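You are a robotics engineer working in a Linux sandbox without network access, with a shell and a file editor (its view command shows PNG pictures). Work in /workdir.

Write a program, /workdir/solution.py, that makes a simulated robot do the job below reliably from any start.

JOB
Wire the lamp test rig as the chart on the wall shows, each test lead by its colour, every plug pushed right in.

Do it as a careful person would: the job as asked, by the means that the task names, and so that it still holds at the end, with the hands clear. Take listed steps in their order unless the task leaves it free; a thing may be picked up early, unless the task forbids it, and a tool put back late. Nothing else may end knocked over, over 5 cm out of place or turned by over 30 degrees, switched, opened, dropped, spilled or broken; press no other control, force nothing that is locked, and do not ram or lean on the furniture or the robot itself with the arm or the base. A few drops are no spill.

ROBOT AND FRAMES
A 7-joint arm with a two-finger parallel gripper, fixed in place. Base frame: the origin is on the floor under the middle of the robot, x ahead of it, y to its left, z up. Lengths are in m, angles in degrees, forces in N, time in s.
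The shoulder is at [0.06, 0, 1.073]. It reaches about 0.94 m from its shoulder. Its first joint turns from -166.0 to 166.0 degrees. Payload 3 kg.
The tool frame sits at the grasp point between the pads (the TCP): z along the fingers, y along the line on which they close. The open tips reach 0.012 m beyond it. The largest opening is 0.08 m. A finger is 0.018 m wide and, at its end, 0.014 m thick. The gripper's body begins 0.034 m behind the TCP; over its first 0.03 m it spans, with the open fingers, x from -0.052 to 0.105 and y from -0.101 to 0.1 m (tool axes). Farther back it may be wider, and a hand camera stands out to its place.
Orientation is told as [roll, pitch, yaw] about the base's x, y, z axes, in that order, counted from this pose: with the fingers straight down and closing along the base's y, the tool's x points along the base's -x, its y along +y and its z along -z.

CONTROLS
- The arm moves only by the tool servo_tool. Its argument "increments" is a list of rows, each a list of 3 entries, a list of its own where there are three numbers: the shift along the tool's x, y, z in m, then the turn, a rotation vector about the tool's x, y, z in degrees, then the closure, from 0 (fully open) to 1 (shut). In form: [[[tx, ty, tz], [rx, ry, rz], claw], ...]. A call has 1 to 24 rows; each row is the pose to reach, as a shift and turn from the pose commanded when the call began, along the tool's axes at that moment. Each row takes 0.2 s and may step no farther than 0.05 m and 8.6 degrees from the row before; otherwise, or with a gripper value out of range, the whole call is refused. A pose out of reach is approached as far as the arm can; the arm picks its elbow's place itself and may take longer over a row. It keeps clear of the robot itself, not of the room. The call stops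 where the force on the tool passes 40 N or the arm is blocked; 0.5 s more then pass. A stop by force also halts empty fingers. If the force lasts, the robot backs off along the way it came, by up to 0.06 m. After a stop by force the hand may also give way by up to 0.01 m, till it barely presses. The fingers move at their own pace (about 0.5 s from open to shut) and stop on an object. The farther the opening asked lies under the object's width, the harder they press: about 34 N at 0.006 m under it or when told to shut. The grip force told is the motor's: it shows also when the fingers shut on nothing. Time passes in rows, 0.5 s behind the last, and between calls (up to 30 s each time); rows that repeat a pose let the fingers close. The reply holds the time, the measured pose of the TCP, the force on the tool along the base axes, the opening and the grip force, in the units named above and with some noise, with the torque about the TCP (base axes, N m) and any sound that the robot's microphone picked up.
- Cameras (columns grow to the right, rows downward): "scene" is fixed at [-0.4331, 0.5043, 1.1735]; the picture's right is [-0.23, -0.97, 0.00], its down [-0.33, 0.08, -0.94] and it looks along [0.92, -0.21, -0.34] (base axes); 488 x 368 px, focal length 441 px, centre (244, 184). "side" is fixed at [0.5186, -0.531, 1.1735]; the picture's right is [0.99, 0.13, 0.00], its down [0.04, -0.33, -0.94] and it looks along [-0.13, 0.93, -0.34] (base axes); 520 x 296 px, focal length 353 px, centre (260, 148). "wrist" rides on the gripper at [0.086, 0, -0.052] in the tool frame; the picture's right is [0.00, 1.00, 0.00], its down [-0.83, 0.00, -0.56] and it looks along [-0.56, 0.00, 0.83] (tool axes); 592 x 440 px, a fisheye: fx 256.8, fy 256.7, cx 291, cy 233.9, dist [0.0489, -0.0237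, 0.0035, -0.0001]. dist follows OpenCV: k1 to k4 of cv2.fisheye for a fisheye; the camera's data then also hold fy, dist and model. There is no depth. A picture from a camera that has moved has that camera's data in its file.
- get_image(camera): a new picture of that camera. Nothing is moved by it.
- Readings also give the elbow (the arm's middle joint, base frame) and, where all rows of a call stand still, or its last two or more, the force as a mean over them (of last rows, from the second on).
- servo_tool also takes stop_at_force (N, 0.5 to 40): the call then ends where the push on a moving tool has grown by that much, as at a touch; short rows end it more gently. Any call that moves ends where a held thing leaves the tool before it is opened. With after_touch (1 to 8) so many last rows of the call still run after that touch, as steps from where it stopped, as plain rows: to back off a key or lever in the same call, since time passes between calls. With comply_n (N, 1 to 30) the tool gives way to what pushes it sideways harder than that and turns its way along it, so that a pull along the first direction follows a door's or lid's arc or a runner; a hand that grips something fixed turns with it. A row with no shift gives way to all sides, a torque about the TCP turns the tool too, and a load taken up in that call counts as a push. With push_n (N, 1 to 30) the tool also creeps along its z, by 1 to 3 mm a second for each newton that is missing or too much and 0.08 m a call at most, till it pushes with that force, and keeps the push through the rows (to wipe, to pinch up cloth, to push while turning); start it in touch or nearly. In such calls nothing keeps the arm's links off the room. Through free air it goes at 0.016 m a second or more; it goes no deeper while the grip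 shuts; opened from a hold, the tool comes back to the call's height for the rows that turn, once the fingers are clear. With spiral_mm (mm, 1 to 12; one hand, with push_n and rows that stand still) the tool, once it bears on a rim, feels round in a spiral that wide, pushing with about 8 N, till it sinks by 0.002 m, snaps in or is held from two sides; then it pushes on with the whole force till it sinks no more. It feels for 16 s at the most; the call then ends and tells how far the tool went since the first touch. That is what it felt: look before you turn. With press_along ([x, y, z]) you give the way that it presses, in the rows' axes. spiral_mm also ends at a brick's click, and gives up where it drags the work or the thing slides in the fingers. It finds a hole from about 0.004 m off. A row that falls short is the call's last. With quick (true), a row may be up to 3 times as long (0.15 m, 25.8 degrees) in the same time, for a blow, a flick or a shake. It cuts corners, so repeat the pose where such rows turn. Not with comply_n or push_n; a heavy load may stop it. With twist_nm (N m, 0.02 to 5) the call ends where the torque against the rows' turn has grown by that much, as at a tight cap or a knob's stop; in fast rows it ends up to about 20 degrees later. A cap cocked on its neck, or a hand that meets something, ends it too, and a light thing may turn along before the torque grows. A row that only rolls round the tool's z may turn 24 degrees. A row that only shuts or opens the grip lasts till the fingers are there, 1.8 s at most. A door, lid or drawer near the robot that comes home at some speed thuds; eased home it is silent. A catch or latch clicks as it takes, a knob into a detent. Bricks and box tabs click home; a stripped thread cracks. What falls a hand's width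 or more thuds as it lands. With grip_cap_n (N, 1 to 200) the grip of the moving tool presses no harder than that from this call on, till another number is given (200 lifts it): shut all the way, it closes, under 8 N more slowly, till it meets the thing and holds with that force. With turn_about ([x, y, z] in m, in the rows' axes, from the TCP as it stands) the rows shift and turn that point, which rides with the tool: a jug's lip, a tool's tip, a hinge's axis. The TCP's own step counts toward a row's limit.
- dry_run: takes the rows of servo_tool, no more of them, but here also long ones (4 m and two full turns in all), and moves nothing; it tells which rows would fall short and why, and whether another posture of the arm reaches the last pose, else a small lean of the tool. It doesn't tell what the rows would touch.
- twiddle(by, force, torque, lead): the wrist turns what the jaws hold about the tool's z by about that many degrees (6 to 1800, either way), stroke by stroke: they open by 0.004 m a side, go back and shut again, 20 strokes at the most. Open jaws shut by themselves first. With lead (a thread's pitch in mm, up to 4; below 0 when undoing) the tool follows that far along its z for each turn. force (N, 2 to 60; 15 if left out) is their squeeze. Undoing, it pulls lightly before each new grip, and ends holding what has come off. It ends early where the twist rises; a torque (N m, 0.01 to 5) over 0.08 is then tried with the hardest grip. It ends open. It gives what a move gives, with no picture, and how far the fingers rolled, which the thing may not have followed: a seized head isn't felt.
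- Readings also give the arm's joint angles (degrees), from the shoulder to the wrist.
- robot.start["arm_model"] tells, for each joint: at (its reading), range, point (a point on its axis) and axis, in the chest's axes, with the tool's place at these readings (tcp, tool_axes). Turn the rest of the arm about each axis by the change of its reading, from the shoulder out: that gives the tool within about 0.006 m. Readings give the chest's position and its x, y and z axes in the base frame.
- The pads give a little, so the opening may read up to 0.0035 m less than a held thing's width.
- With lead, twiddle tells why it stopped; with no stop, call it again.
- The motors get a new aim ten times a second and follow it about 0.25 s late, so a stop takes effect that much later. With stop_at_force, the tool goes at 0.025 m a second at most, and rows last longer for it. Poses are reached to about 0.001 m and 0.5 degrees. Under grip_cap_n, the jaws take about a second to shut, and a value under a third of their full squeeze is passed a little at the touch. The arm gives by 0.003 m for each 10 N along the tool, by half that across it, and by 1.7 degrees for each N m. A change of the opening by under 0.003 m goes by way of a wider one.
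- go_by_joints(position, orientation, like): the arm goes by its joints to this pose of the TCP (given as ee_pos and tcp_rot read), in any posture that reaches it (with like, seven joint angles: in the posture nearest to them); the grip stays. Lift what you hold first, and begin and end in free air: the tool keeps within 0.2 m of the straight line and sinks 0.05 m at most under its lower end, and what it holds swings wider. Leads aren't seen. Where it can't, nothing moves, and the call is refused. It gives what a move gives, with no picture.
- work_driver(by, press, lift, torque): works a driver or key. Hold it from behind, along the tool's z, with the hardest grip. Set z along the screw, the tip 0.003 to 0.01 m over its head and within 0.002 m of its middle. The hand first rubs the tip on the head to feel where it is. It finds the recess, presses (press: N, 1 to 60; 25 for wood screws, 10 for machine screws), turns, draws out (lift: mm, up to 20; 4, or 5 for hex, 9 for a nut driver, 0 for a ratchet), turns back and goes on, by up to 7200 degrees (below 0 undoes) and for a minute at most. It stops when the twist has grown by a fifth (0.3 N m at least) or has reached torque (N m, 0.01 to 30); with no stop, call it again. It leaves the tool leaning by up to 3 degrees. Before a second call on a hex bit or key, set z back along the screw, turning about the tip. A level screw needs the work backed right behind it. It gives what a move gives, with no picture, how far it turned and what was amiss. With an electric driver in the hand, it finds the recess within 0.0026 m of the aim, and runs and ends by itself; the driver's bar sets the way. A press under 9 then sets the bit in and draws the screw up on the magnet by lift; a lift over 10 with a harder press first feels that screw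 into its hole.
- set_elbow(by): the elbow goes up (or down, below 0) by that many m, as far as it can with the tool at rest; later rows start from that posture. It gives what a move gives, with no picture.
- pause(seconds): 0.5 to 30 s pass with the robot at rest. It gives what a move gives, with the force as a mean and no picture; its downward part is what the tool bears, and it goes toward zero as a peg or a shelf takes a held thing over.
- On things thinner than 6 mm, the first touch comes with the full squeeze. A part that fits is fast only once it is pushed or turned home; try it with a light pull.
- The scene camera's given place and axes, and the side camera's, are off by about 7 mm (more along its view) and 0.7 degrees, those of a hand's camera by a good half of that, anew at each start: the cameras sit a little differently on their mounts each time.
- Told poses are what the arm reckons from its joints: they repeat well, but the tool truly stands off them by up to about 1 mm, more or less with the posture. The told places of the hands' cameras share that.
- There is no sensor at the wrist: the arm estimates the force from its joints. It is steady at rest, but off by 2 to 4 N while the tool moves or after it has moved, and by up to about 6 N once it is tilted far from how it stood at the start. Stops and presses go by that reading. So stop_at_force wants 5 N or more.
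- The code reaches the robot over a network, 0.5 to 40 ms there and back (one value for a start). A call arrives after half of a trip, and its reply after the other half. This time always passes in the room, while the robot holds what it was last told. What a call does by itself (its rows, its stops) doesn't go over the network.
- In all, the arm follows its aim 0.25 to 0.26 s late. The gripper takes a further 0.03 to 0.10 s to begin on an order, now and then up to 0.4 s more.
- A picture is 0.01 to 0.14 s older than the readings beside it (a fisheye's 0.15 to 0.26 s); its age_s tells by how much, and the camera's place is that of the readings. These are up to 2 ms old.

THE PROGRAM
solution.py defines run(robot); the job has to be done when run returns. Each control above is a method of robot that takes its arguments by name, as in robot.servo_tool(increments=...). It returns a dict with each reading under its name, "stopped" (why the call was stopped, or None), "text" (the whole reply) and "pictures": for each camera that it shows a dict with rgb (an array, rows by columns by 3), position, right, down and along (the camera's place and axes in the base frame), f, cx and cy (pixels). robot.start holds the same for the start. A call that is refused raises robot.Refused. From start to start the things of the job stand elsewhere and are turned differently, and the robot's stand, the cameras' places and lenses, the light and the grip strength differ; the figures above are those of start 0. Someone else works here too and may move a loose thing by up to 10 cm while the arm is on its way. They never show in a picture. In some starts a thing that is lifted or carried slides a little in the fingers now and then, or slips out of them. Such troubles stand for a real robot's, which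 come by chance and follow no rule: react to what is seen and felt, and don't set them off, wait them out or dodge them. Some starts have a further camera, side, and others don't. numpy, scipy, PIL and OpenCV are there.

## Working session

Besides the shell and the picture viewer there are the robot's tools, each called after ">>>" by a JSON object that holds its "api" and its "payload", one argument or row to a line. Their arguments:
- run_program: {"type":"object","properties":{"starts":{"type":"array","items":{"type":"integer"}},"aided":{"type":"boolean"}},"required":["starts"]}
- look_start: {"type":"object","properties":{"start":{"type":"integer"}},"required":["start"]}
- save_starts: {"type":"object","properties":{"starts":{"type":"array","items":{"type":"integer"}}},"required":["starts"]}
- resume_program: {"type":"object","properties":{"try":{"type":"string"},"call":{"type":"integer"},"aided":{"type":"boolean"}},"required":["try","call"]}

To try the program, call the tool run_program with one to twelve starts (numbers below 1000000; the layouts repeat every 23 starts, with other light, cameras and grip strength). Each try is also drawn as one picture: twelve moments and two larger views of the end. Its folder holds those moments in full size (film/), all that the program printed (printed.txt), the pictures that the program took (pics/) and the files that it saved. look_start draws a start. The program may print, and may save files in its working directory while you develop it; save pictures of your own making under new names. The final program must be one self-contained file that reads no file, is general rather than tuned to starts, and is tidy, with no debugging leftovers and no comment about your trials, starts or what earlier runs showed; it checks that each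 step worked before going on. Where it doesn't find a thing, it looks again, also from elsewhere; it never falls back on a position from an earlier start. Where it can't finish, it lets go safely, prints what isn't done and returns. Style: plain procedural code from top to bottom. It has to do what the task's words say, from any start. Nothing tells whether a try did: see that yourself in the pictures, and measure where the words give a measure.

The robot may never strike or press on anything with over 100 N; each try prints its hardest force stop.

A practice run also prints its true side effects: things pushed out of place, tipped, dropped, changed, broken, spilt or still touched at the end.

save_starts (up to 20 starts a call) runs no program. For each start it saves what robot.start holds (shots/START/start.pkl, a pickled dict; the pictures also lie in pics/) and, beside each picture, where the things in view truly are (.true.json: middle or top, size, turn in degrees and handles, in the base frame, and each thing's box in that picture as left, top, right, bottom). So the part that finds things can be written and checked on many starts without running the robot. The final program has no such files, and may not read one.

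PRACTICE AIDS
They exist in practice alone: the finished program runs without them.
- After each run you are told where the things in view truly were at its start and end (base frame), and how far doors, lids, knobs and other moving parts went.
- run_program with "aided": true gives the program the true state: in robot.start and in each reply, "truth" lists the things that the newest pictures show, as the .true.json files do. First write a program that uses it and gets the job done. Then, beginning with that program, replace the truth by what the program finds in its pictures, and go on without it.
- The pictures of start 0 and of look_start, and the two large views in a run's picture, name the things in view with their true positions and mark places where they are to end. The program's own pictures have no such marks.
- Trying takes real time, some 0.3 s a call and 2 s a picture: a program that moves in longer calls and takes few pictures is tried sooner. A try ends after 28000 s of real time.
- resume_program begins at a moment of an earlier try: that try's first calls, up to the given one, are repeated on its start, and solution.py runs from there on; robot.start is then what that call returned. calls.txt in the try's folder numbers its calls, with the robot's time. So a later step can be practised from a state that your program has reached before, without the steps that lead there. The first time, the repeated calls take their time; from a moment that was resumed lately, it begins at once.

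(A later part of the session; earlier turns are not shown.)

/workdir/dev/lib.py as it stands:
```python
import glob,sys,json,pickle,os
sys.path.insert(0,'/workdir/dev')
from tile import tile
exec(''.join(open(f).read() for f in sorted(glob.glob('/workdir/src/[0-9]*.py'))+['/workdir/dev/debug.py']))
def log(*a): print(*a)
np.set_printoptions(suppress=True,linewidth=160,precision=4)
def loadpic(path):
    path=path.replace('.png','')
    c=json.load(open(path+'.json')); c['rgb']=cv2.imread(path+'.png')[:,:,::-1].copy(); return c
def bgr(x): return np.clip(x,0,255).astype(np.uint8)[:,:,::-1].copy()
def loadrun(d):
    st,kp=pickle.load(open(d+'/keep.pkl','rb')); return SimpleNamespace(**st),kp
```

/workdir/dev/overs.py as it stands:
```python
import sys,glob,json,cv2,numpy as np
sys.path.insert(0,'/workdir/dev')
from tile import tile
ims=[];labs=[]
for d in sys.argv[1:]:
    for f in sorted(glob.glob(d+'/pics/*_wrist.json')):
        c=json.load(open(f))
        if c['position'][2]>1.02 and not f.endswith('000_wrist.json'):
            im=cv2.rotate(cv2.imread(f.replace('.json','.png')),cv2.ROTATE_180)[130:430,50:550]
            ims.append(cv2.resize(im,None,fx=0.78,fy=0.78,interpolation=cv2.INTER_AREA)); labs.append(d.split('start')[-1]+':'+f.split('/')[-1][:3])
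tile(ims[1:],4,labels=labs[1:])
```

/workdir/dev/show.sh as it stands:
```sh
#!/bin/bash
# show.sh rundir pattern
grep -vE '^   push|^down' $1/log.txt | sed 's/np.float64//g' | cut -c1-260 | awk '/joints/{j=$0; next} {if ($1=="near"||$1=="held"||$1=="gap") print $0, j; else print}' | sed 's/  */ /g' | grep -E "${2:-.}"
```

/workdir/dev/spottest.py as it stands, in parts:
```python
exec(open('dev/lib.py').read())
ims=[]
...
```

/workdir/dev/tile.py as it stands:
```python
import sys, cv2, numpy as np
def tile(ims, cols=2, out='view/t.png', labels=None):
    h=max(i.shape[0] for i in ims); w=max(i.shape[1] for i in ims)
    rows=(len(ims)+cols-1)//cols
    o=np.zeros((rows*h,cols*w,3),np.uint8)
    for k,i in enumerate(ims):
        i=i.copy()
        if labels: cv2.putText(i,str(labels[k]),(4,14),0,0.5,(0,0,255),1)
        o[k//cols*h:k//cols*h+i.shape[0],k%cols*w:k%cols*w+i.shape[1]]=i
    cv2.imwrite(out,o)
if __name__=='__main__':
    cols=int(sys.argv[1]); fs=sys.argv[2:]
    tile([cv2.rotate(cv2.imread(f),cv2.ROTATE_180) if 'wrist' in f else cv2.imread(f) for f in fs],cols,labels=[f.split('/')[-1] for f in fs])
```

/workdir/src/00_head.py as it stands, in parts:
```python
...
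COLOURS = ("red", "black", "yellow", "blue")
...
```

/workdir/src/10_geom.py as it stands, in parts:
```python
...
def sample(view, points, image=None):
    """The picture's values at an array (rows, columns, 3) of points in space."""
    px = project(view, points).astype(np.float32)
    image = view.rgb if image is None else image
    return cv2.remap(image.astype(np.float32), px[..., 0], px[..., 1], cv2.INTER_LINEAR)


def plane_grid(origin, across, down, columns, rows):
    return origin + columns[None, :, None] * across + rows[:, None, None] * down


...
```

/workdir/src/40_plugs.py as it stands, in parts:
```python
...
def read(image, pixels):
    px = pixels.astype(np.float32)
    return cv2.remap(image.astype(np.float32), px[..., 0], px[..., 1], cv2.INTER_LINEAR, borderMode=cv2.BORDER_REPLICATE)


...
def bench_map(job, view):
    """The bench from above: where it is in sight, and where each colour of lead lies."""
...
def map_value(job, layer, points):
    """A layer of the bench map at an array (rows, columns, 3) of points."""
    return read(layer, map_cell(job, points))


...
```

>>> {"api": "run_program", "payload": {
  "starts": [32,33,34,35,36,37,38,40,41,42,43,44],
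  "aided": true
}}

```text
start 32: the program ran to its end; ended at 546 s after 416 calls; force stops 0; side effects: none; picture: runs/016_start32/film.png
truly, at the start (base frame, m): red test lead middle [0.238, 0.425, 0.742]; red test plug middle [0.281, 0.539, 0.746], turned -44.0 degrees; red test plug middle [0.352, 0.47, 0.746], turned -44.0 degrees; black test lead middle [0.341, 0.421, 0.743]; black test plug middle [0.36, 0.569, 0.746], turned -42.0 degrees; black test plug middle [0.486, 0.455, 0.746], turned -42.0 degrees; yellow test lead middle [0.404, 0.242, 0.741]; yellow test plug middle [0.467, 0.347, 0.746], turned -55.0 degrees; yellow test plug middle [0.524, 0.266, 0.746], turned -55.0 degrees; blue test lead middle [0.579, 0.209, 0.742]; blue test plug middle [0.684, 0.273, 0.746], turned -83.0 degrees; blue test plug middle [0.696, 0.173, 0.746], turned -83.0 degrees
truly, at the end (base frame, m): red test lead middle [0.382, 0.499, 0.764]; red test plug middle [0.401, 0.627, 0.788], turned -45.0 degrees; red test plug middle [0.516, 0.512, 0.788], turned -45.0 degrees; black test lead middle [0.481, 0.411, 0.759]; black test plug middle [0.443, 0.585, 0.788], turned -45.0 degrees; black test plug middle [0.654, 0.374, 0.788], turned -45.0 degrees; yellow test lead middle [0.564, 0.314, 0.763]; yellow test plug middle [0.59, 0.438, 0.788], turned -45.0 degrees; yellow test plug middle [0.691, 0.337, 0.788], turned -44.0 degrees; blue test lead middle [0.685, 0.19, 0.764]; blue test plug middle [0.728, 0.3, 0.788], turned -45.0 degrees; blue test plug middle [0.798, 0.23, 0.788], turned -44.0 degrees
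plugged 8 picks 8 frees 1 helds 8 gaps 18 short 0 outcomes hhhphhph

start 33: the program ran to its end; ended at 523 s after 405 calls; force stops 0; side effects: none; picture: runs/016_start33/film.png
truly, at the start (base frame, m): red test lead middle [0.273, 0.387, 0.745]; red test plug middle [0.328, 0.494, 0.747], turned -49.0 degrees; red test plug middle [0.377, 0.436, 0.746], turned -39.0 degrees; black test lead middle [0.324, 0.395, 0.742]; black test plug middle [0.364, 0.537, 0.746], turned -51.0 degrees; black test plug middle [0.474, 0.407, 0.746], turned -51.0 degrees; yellow test lead middle [0.516, 0.278, 0.742]; yellow test plug middle [0.579, 0.383, 0.746], turned -55.0 degrees; yellow test plug middle [0.637, 0.301, 0.746], turned -55.0 degrees; blue test lead middle [0.614, 0.16, 0.742]; blue test plug middle [0.658, 0.274, 0.746], turned -45.0 degrees; blue test plug middle [0.728, 0.203, 0.746], turned -45.0 degrees
truly, at the end (base frame, m): red test lead middle [0.349, 0.532, 0.765]; red test plug middle [0.366, 0.663, 0.788], turned -45.0 degrees; red test plug middle [0.481, 0.547, 0.788], turned -45.0 degrees; black test lead middle [0.442, 0.446, 0.766]; black test plug middle [0.408, 0.62, 0.788], turned -45.0 degrees; black test plug middle [0.619, 0.409, 0.788], turned -45.0 degrees; yellow test lead middle [0.53, 0.349, 0.763]; yellow test plug middle [0.554, 0.474, 0.788], turned -45.0 degrees; yellow test plug middle [0.656, 0.373, 0.788], turned -45.0 degrees; blue test lead middle [0.652, 0.223, 0.764]; blue test plug middle [0.692, 0.336, 0.788], turned -45.0 degrees; blue test plug middle [0.763, 0.265, 0.788], turned -45.0 degrees
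plugged 8 picks 8 frees 1 helds 8 gaps 18 short 0 outcomes hhpphhhh

start 34: the program ran to its end; ended at 503 s after 387 calls; force stops 0; side effects: none; picture: runs/016_start34/film.png
truly, at the start (base frame, m): red test lead middle [0.218, 0.503, 0.742]; red test plug middle [0.306, 0.588, 0.746], turned -70.0 degrees; red test plug middle [0.34, 0.494, 0.746], turned -70.0 degrees; black test lead middle [0.386, 0.331, 0.742]; black test plug middle [0.428, 0.474, 0.746], turned -51.0 degrees; black test plug middle [0.535, 0.341, 0.746], turned -51.0 degrees; yellow test lead middle [0.53, 0.218, 0.742]; yellow test plug middle [0.596, 0.321, 0.746], turned -57.0 degrees; yellow test plug middle [0.651, 0.237, 0.746], turned -57.0 degrees; blue test lead middle [0.692, 0.095, 0.742]; blue test plug middle [0.737, 0.209, 0.746], turned -45.0 degrees; blue test plug middle [0.807, 0.138, 0.746], turned -45.0 degrees
truly, at the end (base frame, m): red test lead middle [0.385, 0.496, 0.763]; red test plug middle [0.401, 0.627, 0.788], turned -46.0 degrees; red test plug middle [0.516, 0.512, 0.788], turned -45.0 degrees; black test lead middle [0.48, 0.413, 0.759]; black test plug middle [0.443, 0.585, 0.788], turned -45.0 degrees; black test plug middle [0.654, 0.374, 0.788], turned -45.0 degrees; yellow test lead middle [0.565, 0.314, 0.763]; yellow test plug middle [0.59, 0.438, 0.788], turned -45.0 degrees; yellow test plug middle [0.691, 0.337, 0.788], turned -44.0 degrees; blue test lead middle [0.685, 0.189, 0.764]; blue test plug middle [0.728, 0.3, 0.788], turned -45.0 degrees; blue test plug middle [0.798, 0.23, 0.788], turned -44.0 degrees
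plugged 8 picks 8 frees 0 helds 8 gaps 18 short 0 outcomes phhhhhhp

start 35: the program ran to its end; ended at 505 s after 390 calls; force stops 0; side effects: none; picture: runs/016_start35/film.png
truly, at the start (base frame, m): red test lead middle [0.171, 0.571, 0.743]; red test plug middle [0.247, 0.668, 0.746], turned -62.0 degrees; red test plug middle [0.293, 0.579, 0.747], turned -62.0 degrees; black test lead middle [0.295, 0.499, 0.742]; black test plug middle [0.333, 0.643, 0.746], turned -50.0 degrees; black test plug middle [0.443, 0.513, 0.746], turned -50.0 degrees; yellow test lead middle [0.5, 0.296, 0.742]; yellow test plug middle [0.55, 0.408, 0.746], turned -48.0 degrees; yellow test plug middle [0.617, 0.333, 0.746], turned -48.0 degrees; blue test lead middle [0.566, 0.16, 0.742]; blue test plug middle [0.623, 0.268, 0.746], turned -52.0 degrees; blue test plug middle [0.685, 0.189, 0.746], turned -52.0 degrees
truly, at the end (base frame, m): red test lead middle [0.315, 0.566, 0.764]; red test plug middle [0.33, 0.698, 0.788], turned -46.0 degrees; red test plug middle [0.445, 0.583, 0.788], turned -45.0 degrees; black test lead middle [0.406, 0.482, 0.766]; black test plug middle [0.373, 0.655, 0.788], turned -45.0 degrees; black test plug middle [0.583, 0.445, 0.788], turned -45.0 degrees; yellow test lead middle [0.495, 0.384, 0.763]; yellow test plug middle [0.519, 0.509, 0.788], turned -45.0 degrees; yellow test plug middle [0.62, 0.408, 0.788], turned -45.0 degrees; blue test lead middle [0.615, 0.26, 0.764]; blue test plug middle [0.657, 0.371, 0.788], turned -45.0 degrees; blue test plug middle [0.728, 0.3, 0.788], turned -44.0 degrees
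plugged 8 picks 8 frees 0 helds 8 gaps 18 short 0 outcomes phhhhhhp

start 36: the program ran to its end; ended at 634 s after 463 calls; force stops 0; side effects: none; picture: runs/016_start36/film.png
truly, at the start (base frame, m): red test lead middle [0.262, 0.461, 0.744]; red test plug middle [0.285, 0.587, 0.746], turned -35.0 degrees; red test plug middle [0.36, 0.521, 0.746], turned -28.0 degrees; black test lead middle [0.332, 0.354, 0.743]; black test plug middle [0.396, 0.482, 0.747], turned -60.0 degrees; black test plug middle [0.48, 0.349, 0.746], turned -59.0 degrees; yellow test lead middle [0.471, 0.189, 0.742]; yellow test plug middle [0.554, 0.28, 0.746], turned -66.0 degrees; yellow test plug middle [0.594, 0.188, 0.746], turned -66.0 degrees; blue test lead middle [0.633, 0.031, 0.742]; blue test plug middle [0.655, 0.151, 0.746], turned -35.0 degrees; blue test plug middle [0.737, 0.094, 0.746], turned -35.0 degrees
truly, at the end (base frame, m): red test lead middle [0.355, 0.457, 0.763]; red test plug middle [0.366, 0.592, 0.788], turned -45.0 degrees; red test plug middle [0.481, 0.476, 0.788], turned -45.0 degrees; black test lead middle [0.442, 0.377, 0.768]; black test plug middle [0.408, 0.549, 0.788], turned -45.0 degrees; black test plug middle [0.619, 0.339, 0.788], turned -45.0 degrees; yellow test lead middle [0.531, 0.277, 0.764]; yellow test plug middle [0.554, 0.403, 0.788], turned -45.0 degrees; yellow test plug middle [0.655, 0.302, 0.788], turned -45.0 degrees; blue test lead middle [0.65, 0.154, 0.764]; blue test plug middle [0.692, 0.265, 0.788], turned -45.0 degrees; blue test plug middle [0.763, 0.194, 0.788], turned -44.0 degrees
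plugged 8 picks 8 frees 3 helds 8 gaps 19 short 0 outcomes pphhhhhp

start 37: the program ran to its end; ended at 509 s after 379 calls; force stops 0; side effects: none; picture: runs/016_start37/film.png
truly, at the start (base frame, m): red test lead middle [0.373, 0.357, 0.742]; red test plug middle [0.366, 0.479, 0.746], turned -24.0 degrees; red test plug middle [0.459, 0.443, 0.746], turned -21.0 degrees; black test lead middle [0.379, 0.284, 0.743]; black test plug middle [0.387, 0.432, 0.746], turned -35.0 degrees; black test plug middle [0.519, 0.331, 0.746], turned -37.0 degrees; yellow test lead middle [0.366, 0.212, 0.743]; yellow test plug middle [0.436, 0.312, 0.746], turned -59.0 degrees; yellow test plug middle [0.488, 0.227, 0.746], turned -59.0 degrees; blue test lead middle [0.496, 0.073, 0.741]; blue test plug middle [0.541, 0.186, 0.746], turned -46.0 degrees; blue test plug middle [0.611, 0.115, 0.746], turned -46.0 degrees
truly, at the end (base frame, m): red test lead middle [0.348, 0.462, 0.764]; red test plug middle [0.366, 0.592, 0.788], turned -45.0 degrees; red test plug middle [0.481, 0.476, 0.788], turned -45.0 degrees; black test lead middle [0.444, 0.374, 0.764]; black test plug middle [0.408, 0.549, 0.788], turned -45.0 degrees; black test plug middle [0.619, 0.339, 0.788], turned -45.0 degrees; yellow test lead middle [0.529, 0.279, 0.764]; yellow test plug middle [0.554, 0.403, 0.788], turned -45.0 degrees; yellow test plug middle [0.655, 0.302, 0.788], turned -44.0 degrees; blue test lead middle [0.652, 0.152, 0.764]; blue test plug middle [0.692, 0.265, 0.788], turned -45.0 degrees; blue test plug middle [0.763, 0.194, 0.788], turned -45.0 degrees
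plugged 8 picks 8 frees 0 helds 8 gaps 17 short 0 outcomes hphhhhhh

start 38: the program ran to its end; ended at 522 s after 389 calls; force stops 0; side effects: none; picture: runs/016_start38/film.png
truly, at the start (base frame, m): red test lead middle [0.332, 0.43, 0.742]; red test plug middle [0.346, 0.552, 0.746], turned -31.0 degrees; red test plug middle [0.432, 0.501, 0.746], turned -31.0 degrees; black test lead middle [0.491, 0.277, 0.743]; black test plug middle [0.571, 0.402, 0.746], turned -67.0 degrees; black test plug middle [0.637, 0.246, 0.746], turned -68.0 degrees; yellow test lead middle [0.574, 0.205, 0.742]; yellow test plug middle [0.629, 0.315, 0.746], turned -51.0 degrees; yellow test plug middle [0.692, 0.238, 0.746], turned -51.0 degrees; blue test lead middle [0.674, 0.091, 0.742]; blue test plug middle [0.732, 0.199, 0.746], turned -53.0 degrees; blue test plug middle [0.793, 0.119, 0.746], turned -53.0 degrees
truly, at the end (base frame, m): red test lead middle [0.419, 0.462, 0.764]; red test plug middle [0.436, 0.592, 0.788], turned -45.0 degrees; red test plug middle [0.551, 0.477, 0.788], turned -45.0 degrees; black test lead middle [0.514, 0.375, 0.768]; black test plug middle [0.479, 0.549, 0.788], turned -45.0 degrees; black test plug middle [0.689, 0.339, 0.788], turned -45.0 degrees; yellow test lead middle [0.6, 0.279, 0.763]; yellow test plug middle [0.625, 0.403, 0.788], turned -45.0 degrees; yellow test plug middle [0.726, 0.302, 0.788], turned -44.0 degrees; blue test lead middle [0.722, 0.153, 0.764]; blue test plug middle [0.763, 0.265, 0.788], turned -45.0 degrees; blue test plug middle [0.834, 0.194, 0.788], turned -45.0 degrees
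plugged 8 picks 8 frees 0 helds 8 gaps 18 short 0 outcomes hphhphhh

start 40: the program ran to its end; ended at 546 s after 407 calls; force stops 0; side effects: none; picture: runs/016_start40/film.png
truly, at the start (base frame, m): red test lead middle [0.289, 0.417, 0.742]; red test plug middle [0.307, 0.538, 0.746], turned -33.0 degrees; red test plug middle [0.391, 0.484, 0.746], turned -33.0 degrees; black test lead middle [0.436, 0.268, 0.742]; black test plug middle [0.428, 0.417, 0.746], turned -32.0 degrees; black test plug middle [0.572, 0.327, 0.746], turned -32.0 degrees; yellow test lead middle [0.553, 0.151, 0.742]; yellow test plug middle [0.623, 0.251, 0.746], turned -59.0 degrees; yellow test plug middle [0.674, 0.165, 0.746], turned -59.0 degrees; blue test lead middle [0.637, -0.046, 0.742]; blue test plug middle [0.597, 0.07, 0.746], turned -5.0 degrees; blue test plug middle [0.696, 0.061, 0.746], turned -5.0 degrees
truly, at the end (base frame, m): red test lead middle [0.382, 0.428, 0.764]; red test plug middle [0.401, 0.556, 0.788], turned -45.0 degrees; red test plug middle [0.516, 0.441, 0.788], turned -45.0 degrees; black test lead middle [0.482, 0.342, 0.757]; black test plug middle [0.443, 0.514, 0.788], turned -45.0 degrees; black test plug middle [0.654, 0.303, 0.788], turned -45.0 degrees; yellow test lead middle [0.565, 0.243, 0.763]; yellow test plug middle [0.59, 0.368, 0.788], turned -45.0 degrees; yellow test plug middle [0.691, 0.266, 0.788], turned -44.0 degrees; blue test lead middle [0.688, 0.116, 0.764]; blue test plug middle [0.728, 0.23, 0.788], turned -45.0 degrees; blue test plug middle [0.798, 0.159, 0.788], turned -45.0 degrees
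plugged 8 picks 8 frees 1 helds 8 gaps 18 short 0 outcomes hphhhhph

start 41: the program ran to its end; ended at 923 s after 682 calls; force stops 0; side effects: none; picture: runs/016_start41/film.png
truly, at the start (base frame, m): red test lead middle [0.343, 0.468, 0.743]; red test plug middle [0.315, 0.59, 0.746], turned -9.0 degrees; red test plug middle [0.408, 0.567, 0.746], turned -9.0 degrees; black test lead middle [0.423, 0.368, 0.743]; black test plug middle [0.485, 0.503, 0.746], turned -60.0 degrees; black test plug middle [0.571, 0.358, 0.746], turned -59.0 degrees; yellow test lead middle [0.61, 0.227, 0.742]; yellow test plug middle [0.636, 0.339, 0.746], turned -31.0 degrees; yellow test plug middle [0.722, 0.288, 0.746], turned -31.0 degrees; blue test lead middle [0.638, 0.048, 0.735]; blue test plug middle [0.618, 0.168, 0.746], turned -15.0 degrees; blue test plug middle [0.713, 0.142, 0.746], turned -15.0 degrees
truly, at the end (base frame, m): red test lead middle [0.432, 0.526, 0.767]; red test plug middle [0.436, 0.662, 0.788], turned -45.0 degrees; red test plug middle [0.551, 0.547, 0.788], turned -46.0 degrees; black test lead middle [0.505, 0.458, 0.768]; black test plug middle [0.479, 0.62, 0.788], turned -45.0 degrees; black test plug middle [0.689, 0.409, 0.788], turned -45.0 degrees; yellow test lead middle [0.593, 0.357, 0.767]; yellow test plug middle [0.625, 0.474, 0.788], turned -45.0 degrees; yellow test plug middle [0.726, 0.373, 0.788], turned -45.0 degrees; blue test lead middle [0.724, 0.222, 0.765]; blue test plug middle [0.763, 0.336, 0.788], turned -45.0 degrees; blue test plug middle [0.834, 0.265, 0.788], turned -45.0 degrees
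plugged 8 picks 9 frees 10 helds 9 gaps 28 short 6 outcomes phhhhhphp

start 42: the program ran to its end; ended at 587 s after 439 calls; force stops 0; side effects: none; picture: runs/016_start42/film.png
truly, at the start (base frame, m): red test lead middle [0.281, 0.437, 0.742]; red test plug middle [0.351, 0.538, 0.746], turned -59.0 degrees; red test plug middle [0.403, 0.452, 0.746], turned -59.0 degrees; black test lead middle [0.442, 0.205, 0.743]; black test plug middle [0.471, 0.345, 0.746], turned -42.0 degrees; black test plug middle [0.598, 0.231, 0.746], turned -42.0 degrees; yellow test lead middle [0.434, 0.178, 0.742]; yellow test plug middle [0.524, 0.261, 0.746], turned -71.0 degrees; yellow test plug middle [0.555, 0.167, 0.746], turned -71.0 degrees; blue test lead middle [0.762, -0.045, 0.742]; blue test plug middle [0.75, 0.077, 0.746], turned -18.0 degrees; blue test plug middle [0.845, 0.046, 0.746], turned -18.0 degrees
truly, at the end (base frame, m): red test lead middle [0.42, 0.391, 0.764]; red test plug middle [0.436, 0.521, 0.788], turned -46.0 degrees; red test plug middle [0.551, 0.406, 0.788], turned -45.0 degrees; black test lead middle [0.511, 0.305, 0.766]; black test plug middle [0.479, 0.479, 0.788], turned -45.0 degrees; black test plug middle [0.689, 0.268, 0.788], turned -45.0 degrees; yellow test lead middle [0.599, 0.209, 0.763]; yellow test plug middle [0.625, 0.332, 0.788], turned -45.0 degrees; yellow test plug middle [0.726, 0.231, 0.788], turned -45.0 degrees; blue test lead middle [0.721, 0.084, 0.764]; blue test plug middle [0.763, 0.194, 0.788], turned -45.0 degrees; blue test plug middle [0.834, 0.124, 0.788], turned -44.0 degrees
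plugged 8 picks 9 frees 1 helds 9 gaps 18 short 0 outcomes hhhhpdhhp

start 43: the program ran to its end; ended at 489 s after 376 calls; force stops 0; side effects: none; picture: runs/016_start43/film.png
truly, at the start (base frame, m): red test lead middle [0.318, 0.358, 0.745]; red test plug middle [0.348, 0.478, 0.746], turned -37.0 degrees; red test plug middle [0.425, 0.415, 0.746], turned -37.0 degrees; black test lead middle [0.338, 0.398, 0.742]; black test plug middle [0.413, 0.526, 0.746], turned -65.0 degrees; black test plug middle [0.484, 0.372, 0.746], turned -65.0 degrees; yellow test lead middle [0.499, 0.25, 0.742]; yellow test plug middle [0.589, 0.333, 0.746], turned -71.0 degrees; yellow test plug middle [0.621, 0.238, 0.746], turned -71.0 degrees; blue test lead middle [0.703, 0.054, 0.742]; blue test plug middle [0.702, 0.177, 0.746], turned -24.0 degrees; blue test plug middle [0.794, 0.137, 0.746], turned -24.0 degrees
truly, at the end (base frame, m): red test lead middle [0.386, 0.495, 0.764]; red test plug middle [0.401, 0.627, 0.788], turned -45.0 degrees; red test plug middle [0.516, 0.512, 0.788], turned -45.0 degrees; black test lead middle [0.476, 0.41, 0.769]; black test plug middle [0.443, 0.585, 0.788], turned -45.0 degrees; black test plug middle [0.654, 0.374, 0.788], turned -45.0 degrees; yellow test lead middle [0.565, 0.314, 0.763]; yellow test plug middle [0.59, 0.438, 0.788], turned -45.0 degrees; yellow test plug middle [0.691, 0.337, 0.788], turned -45.0 degrees; blue test lead middle [0.686, 0.189, 0.764]; blue test plug middle [0.728, 0.3, 0.788], turned -45.0 degrees; blue test plug middle [0.798, 0.23, 0.788], turned -44.0 degrees
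plugged 8 picks 8 frees 0 helds 8 gaps 18 short 0 outcomes phhhhhhp

start 44: the program ran to its end; ended at 578 s after 445 calls; force stops 0; side effects: none; picture: runs/016_start44/film.png
truly, at the start (base frame, m): red test lead middle [0.206, 0.649, 0.742]; red test plug middle [0.302, 0.725, 0.746], turned -76.0 degrees; red test plug middle [0.327, 0.629, 0.746], turned -76.0 degrees; black test lead middle [0.356, 0.46, 0.743]; black test plug middle [0.435, 0.586, 0.746], turned -67.0 degrees; black test plug middle [0.502, 0.43, 0.746], turned -67.0 degrees; yellow test lead middle [0.46, 0.403, 0.742]; yellow test plug middle [0.536, 0.498, 0.746], turned -63.0 degrees; yellow test plug middle [0.582, 0.408, 0.746], turned -63.0 degrees; blue test lead middle [0.646, 0.156, 0.742]; blue test plug middle [0.643, 0.278, 0.746], turned -23.0 degrees; blue test plug middle [0.736, 0.24, 0.746], turned -23.0 degrees
truly, at the end (base frame, m): red test lead middle [0.351, 0.601, 0.764]; red test plug middle [0.365, 0.733, 0.788], turned -46.0 degrees; red test plug middle [0.481, 0.618, 0.788], turned -45.0 degrees; black test lead middle [0.442, 0.516, 0.767]; black test plug middle [0.408, 0.691, 0.788], turned -45.0 degrees; black test plug middle [0.619, 0.48, 0.788], turned -45.0 degrees; yellow test lead middle [0.528, 0.422, 0.763]; yellow test plug middle [0.554, 0.544, 0.788], turned -45.0 degrees; yellow test plug middle [0.655, 0.443, 0.788], turned -45.0 degrees; blue test lead middle [0.65, 0.296, 0.764]; blue test plug middle [0.692, 0.407, 0.788], turned -45.0 degrees; blue test plug middle [0.763, 0.336, 0.788], turned -44.0 degrees
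plugged 8 picks 9 frees 1 helds 8 gaps 20 short 0 outcomes pplhhhhhp
```

```bash
cd /workdir; dev/show.sh runs/016_start41 '==|SHORT|STOP|^free|outcome|shut' | grep -v 'changed by as much.*0.013\]' | cut -c1-130 | tr '\n' ';' | sed 's/;==/\n==/g' | tail -17; for s in 42 44; do dev/show.sh runs/016_start$s '==|SHORT|STOP|^free|outcome|shut|held' | cut -c1-90 | tr '\n' ';' | sed 's/;==/\n==/g' | grep -E 'lost|down'; done; python3 dev/overs.py runs/016_start41
```

```text
== next blue LAMP SENSOR 0.0 322.4;shut 0.011 44.4 -0.0002;outcome home
== free red 0.84 None 376.7;free [ 0.061 -0.104 0.015] [ 0.113 -0.166 0.005] 0.062 False;shut 0.0023 43.9 -0.0
== next red SUPPLY + 0.0 407.8;shut 0.0116 43.7 0.0006;outcome partly
== free red 0.35 None 475.1;free [ 0.074 -0.084 0.015] [-0.062 -0.161 0.005] 0.052 False;shut 0.0017 43.5 -0.0; STOP stopped in row 12: the force on the tool changed by as much as was ask [ 0.044 -0.123 0.037]; SHORT [(0.005), (0.185)] [0.3839, 0.5506, 0.8159] [0.2, -11.9, 61.9] [73.7, 34.9, -13.0, 115.0, 21.5, 20.1, -17.8] []
== none red 504.7
== free red 3.01 None 513.3;free [ 0.09 -0.115 0.015] [-0.037 -0.191 0.005] 0.092 False;shut 0.0 33.4 -0.0001
== none red 535.2
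== none red 541.8
== free red 4.39 None 552.3;free [ 0.077 -0.105 0.015] [ 0.118 -0.151 0.005] 0.072 False;shut 0.0029 44.2 0.0008; STOP stopped in row 6: the force on the tool changed by as much as was aske [ 0.087 -0.117 0.041]; SHORT [(0.004), (0.632)] [0.4204, 0.5266, 0.7643] [-0.7, -13.6, 77.9] [43.3, 41.5, 11.0, 114.1, -8.0, 12.6, -19.4] []; SHORT [(0.016), (2.055)] [0.4171, 0.5209, 0.8065] [-0.1, -12.0, 77.8] [41.6, 35.2, 12.9, 116.4, -7.1, 18.3, -19.7] []
== free red 1.11 None 585.7;free [ 0.103 -0.124 0.015] [-0.037 -0.191 0.005] 0.092 False;shut 0.0027 43.5 -0.0; STOP stopped in row 5: the force on the tool changed by as much as was aske [ 0.115 -0.13 0.039]; SHORT [(0.008), (0.421)] [0.4294, 0.4938, 0.8142] [0.0, -11.9, 103.6] [25.2, 35.7, 26.1, 117.3, -12.0, 23.9, -46.9] []
== free red 0.46 None 613.3;free [ 0.141 -0.073 0.015] [-0.037 -0.186 0.005] 0.042 False;shut 0.0025 43.3 0.0004; STOP stopped in row 17: the force on the tool changed by as much as was ask [ 0.081 -0.129 0.038]; SHORT [(0.011), (1.166)] [0.4097, 0.5178, 0.8103] [-0.2, -12.1, 51.6] [45.9, 33.4, 8.8, 118.3, -18.1, 17.2, 18.0] []; SHORT [(0.005), (0.109)] [0.5657, 0.3608, 0.991] [0.1, 0.0, 45.1] [23.7, 17.4, 12.7, 108.0, -4.4, 55.0, -6.7] []
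== free red 1.47 None 644.2;free [ 0.111 -0.143 0.015] [ 0.028 -0.196 0.005] 0.132 False;shut 0.0023 44.2 -0.0003
== free red 0.6 None 673.3;free [ 0.036 -0.13 0.015] [ 0.098 -0.156 0.005] 0.052 False;shut 0.0021 43.5 -0.0002
== free red 0.6 None 703.6;free [ 0.048 -0.121 0.015] [ 0.098 -0.156 0.005] 0.052 False;shut 0.0023 43.9 0.0003
== free red 0.77 None 732.2;free [ 0.032 -0.145 0.015] [-0.072 -0.181 0.005] 0.082 False;shut 0.0021 43.6 -0.0
== next red METER A 0.16 761.2;shut 0.0108 44.3 -0.0002;outcome home
== next black SUPPLY - 0.0 836.1;shut 0.011 43.8 0.0001;outcome partly;== next yellow LAMP + 0.0 327.9;shut 0.0109 40.8 -0.0001;held yellow [-0.5 0.3 11.7 0.8 -0.6] 0.43 tilt 11.4 joints [ -4 36 22 121 1 6 -34];outcome down
== next black LAMP - 0.0 194.1;shut 0.0113 20.5 0.0; STOP stopped in row 5: the held thing left the tool; the commanded pose is [ 0.302 -0.144;outcome lost
```

View /workdir/view/t.png

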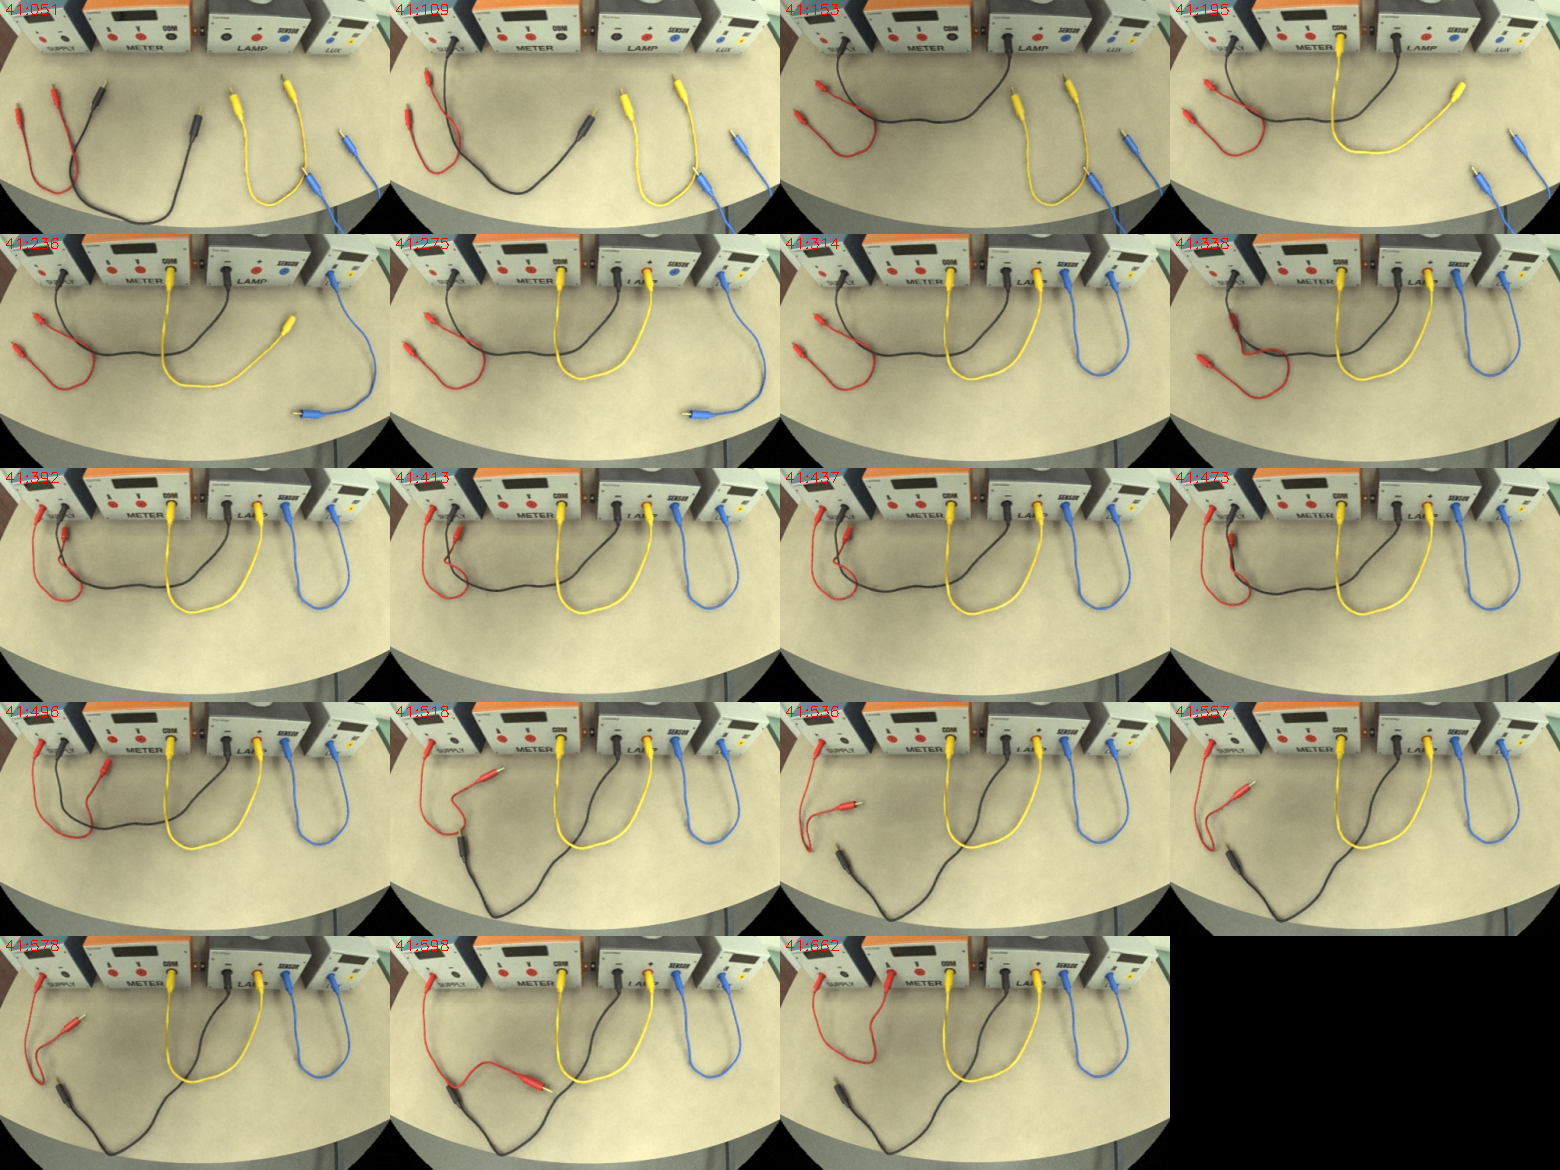

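```bash
cd /workdir && cat > dev/undertest.py <<'E'
exec(open('dev/lib.py').read())
def log(*a): pass
ims=[];labs=[]
for d in sorted(glob.glob('runs/016*')+glob.glob('runs/015*')):
    job,kp=loadrun(d)
    _,view,plugged,pairs,mish,truth=[k for k in kp if k[0]=='over'][0]
    job.plugged=plugged; bench=bench_map(job,view)
    for p,k in pairs:
        T=np.array([q for q,_ in p.trace]); 
        if len(T)<2: continue
        F=np.concatenate([np.linspace(a,b,5,endpoint=False) for a,b in zip(T,T[1:])])
        for c in COLOURS:
            if c==p.colour: continue
            v=map_value(job,bench.leads[c],F[None])[0]; own=map_value(job,bench.leads[p.colour],F[None])[0]
            near=map_value(job,cv2.dilate(bench.leads[c],np.ones((9,9),np.uint8)),F[None])[0]
            if near.max()>0.75:
                i=np.argmax((v-own)+10*(near>0.75))
                g=np.arange(-20,20,0.4)*0.001
                im=bgr(1.2*sample(view,plane_grid(F[i],job.frame[:,0],-job.frame[:,1],g,g)))
                im=cv2.resize(im,(130,130))
                ims.append(im); labs.append('%s/%s %.1f %.1f'%(p.colour[0:3],c[0:3],v[i],own[i]))
o=np.argsort([float(l.split()[1])-float(l.split()[2]) for l in labs])
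for i in o: cv2.putText(ims[i],labs[i],(2,12),0,0.42,(120,0,120),1)
tile([ims[i] for i in o],11)
E
python3 dev/undertest.py
```

```text
(no output)
```

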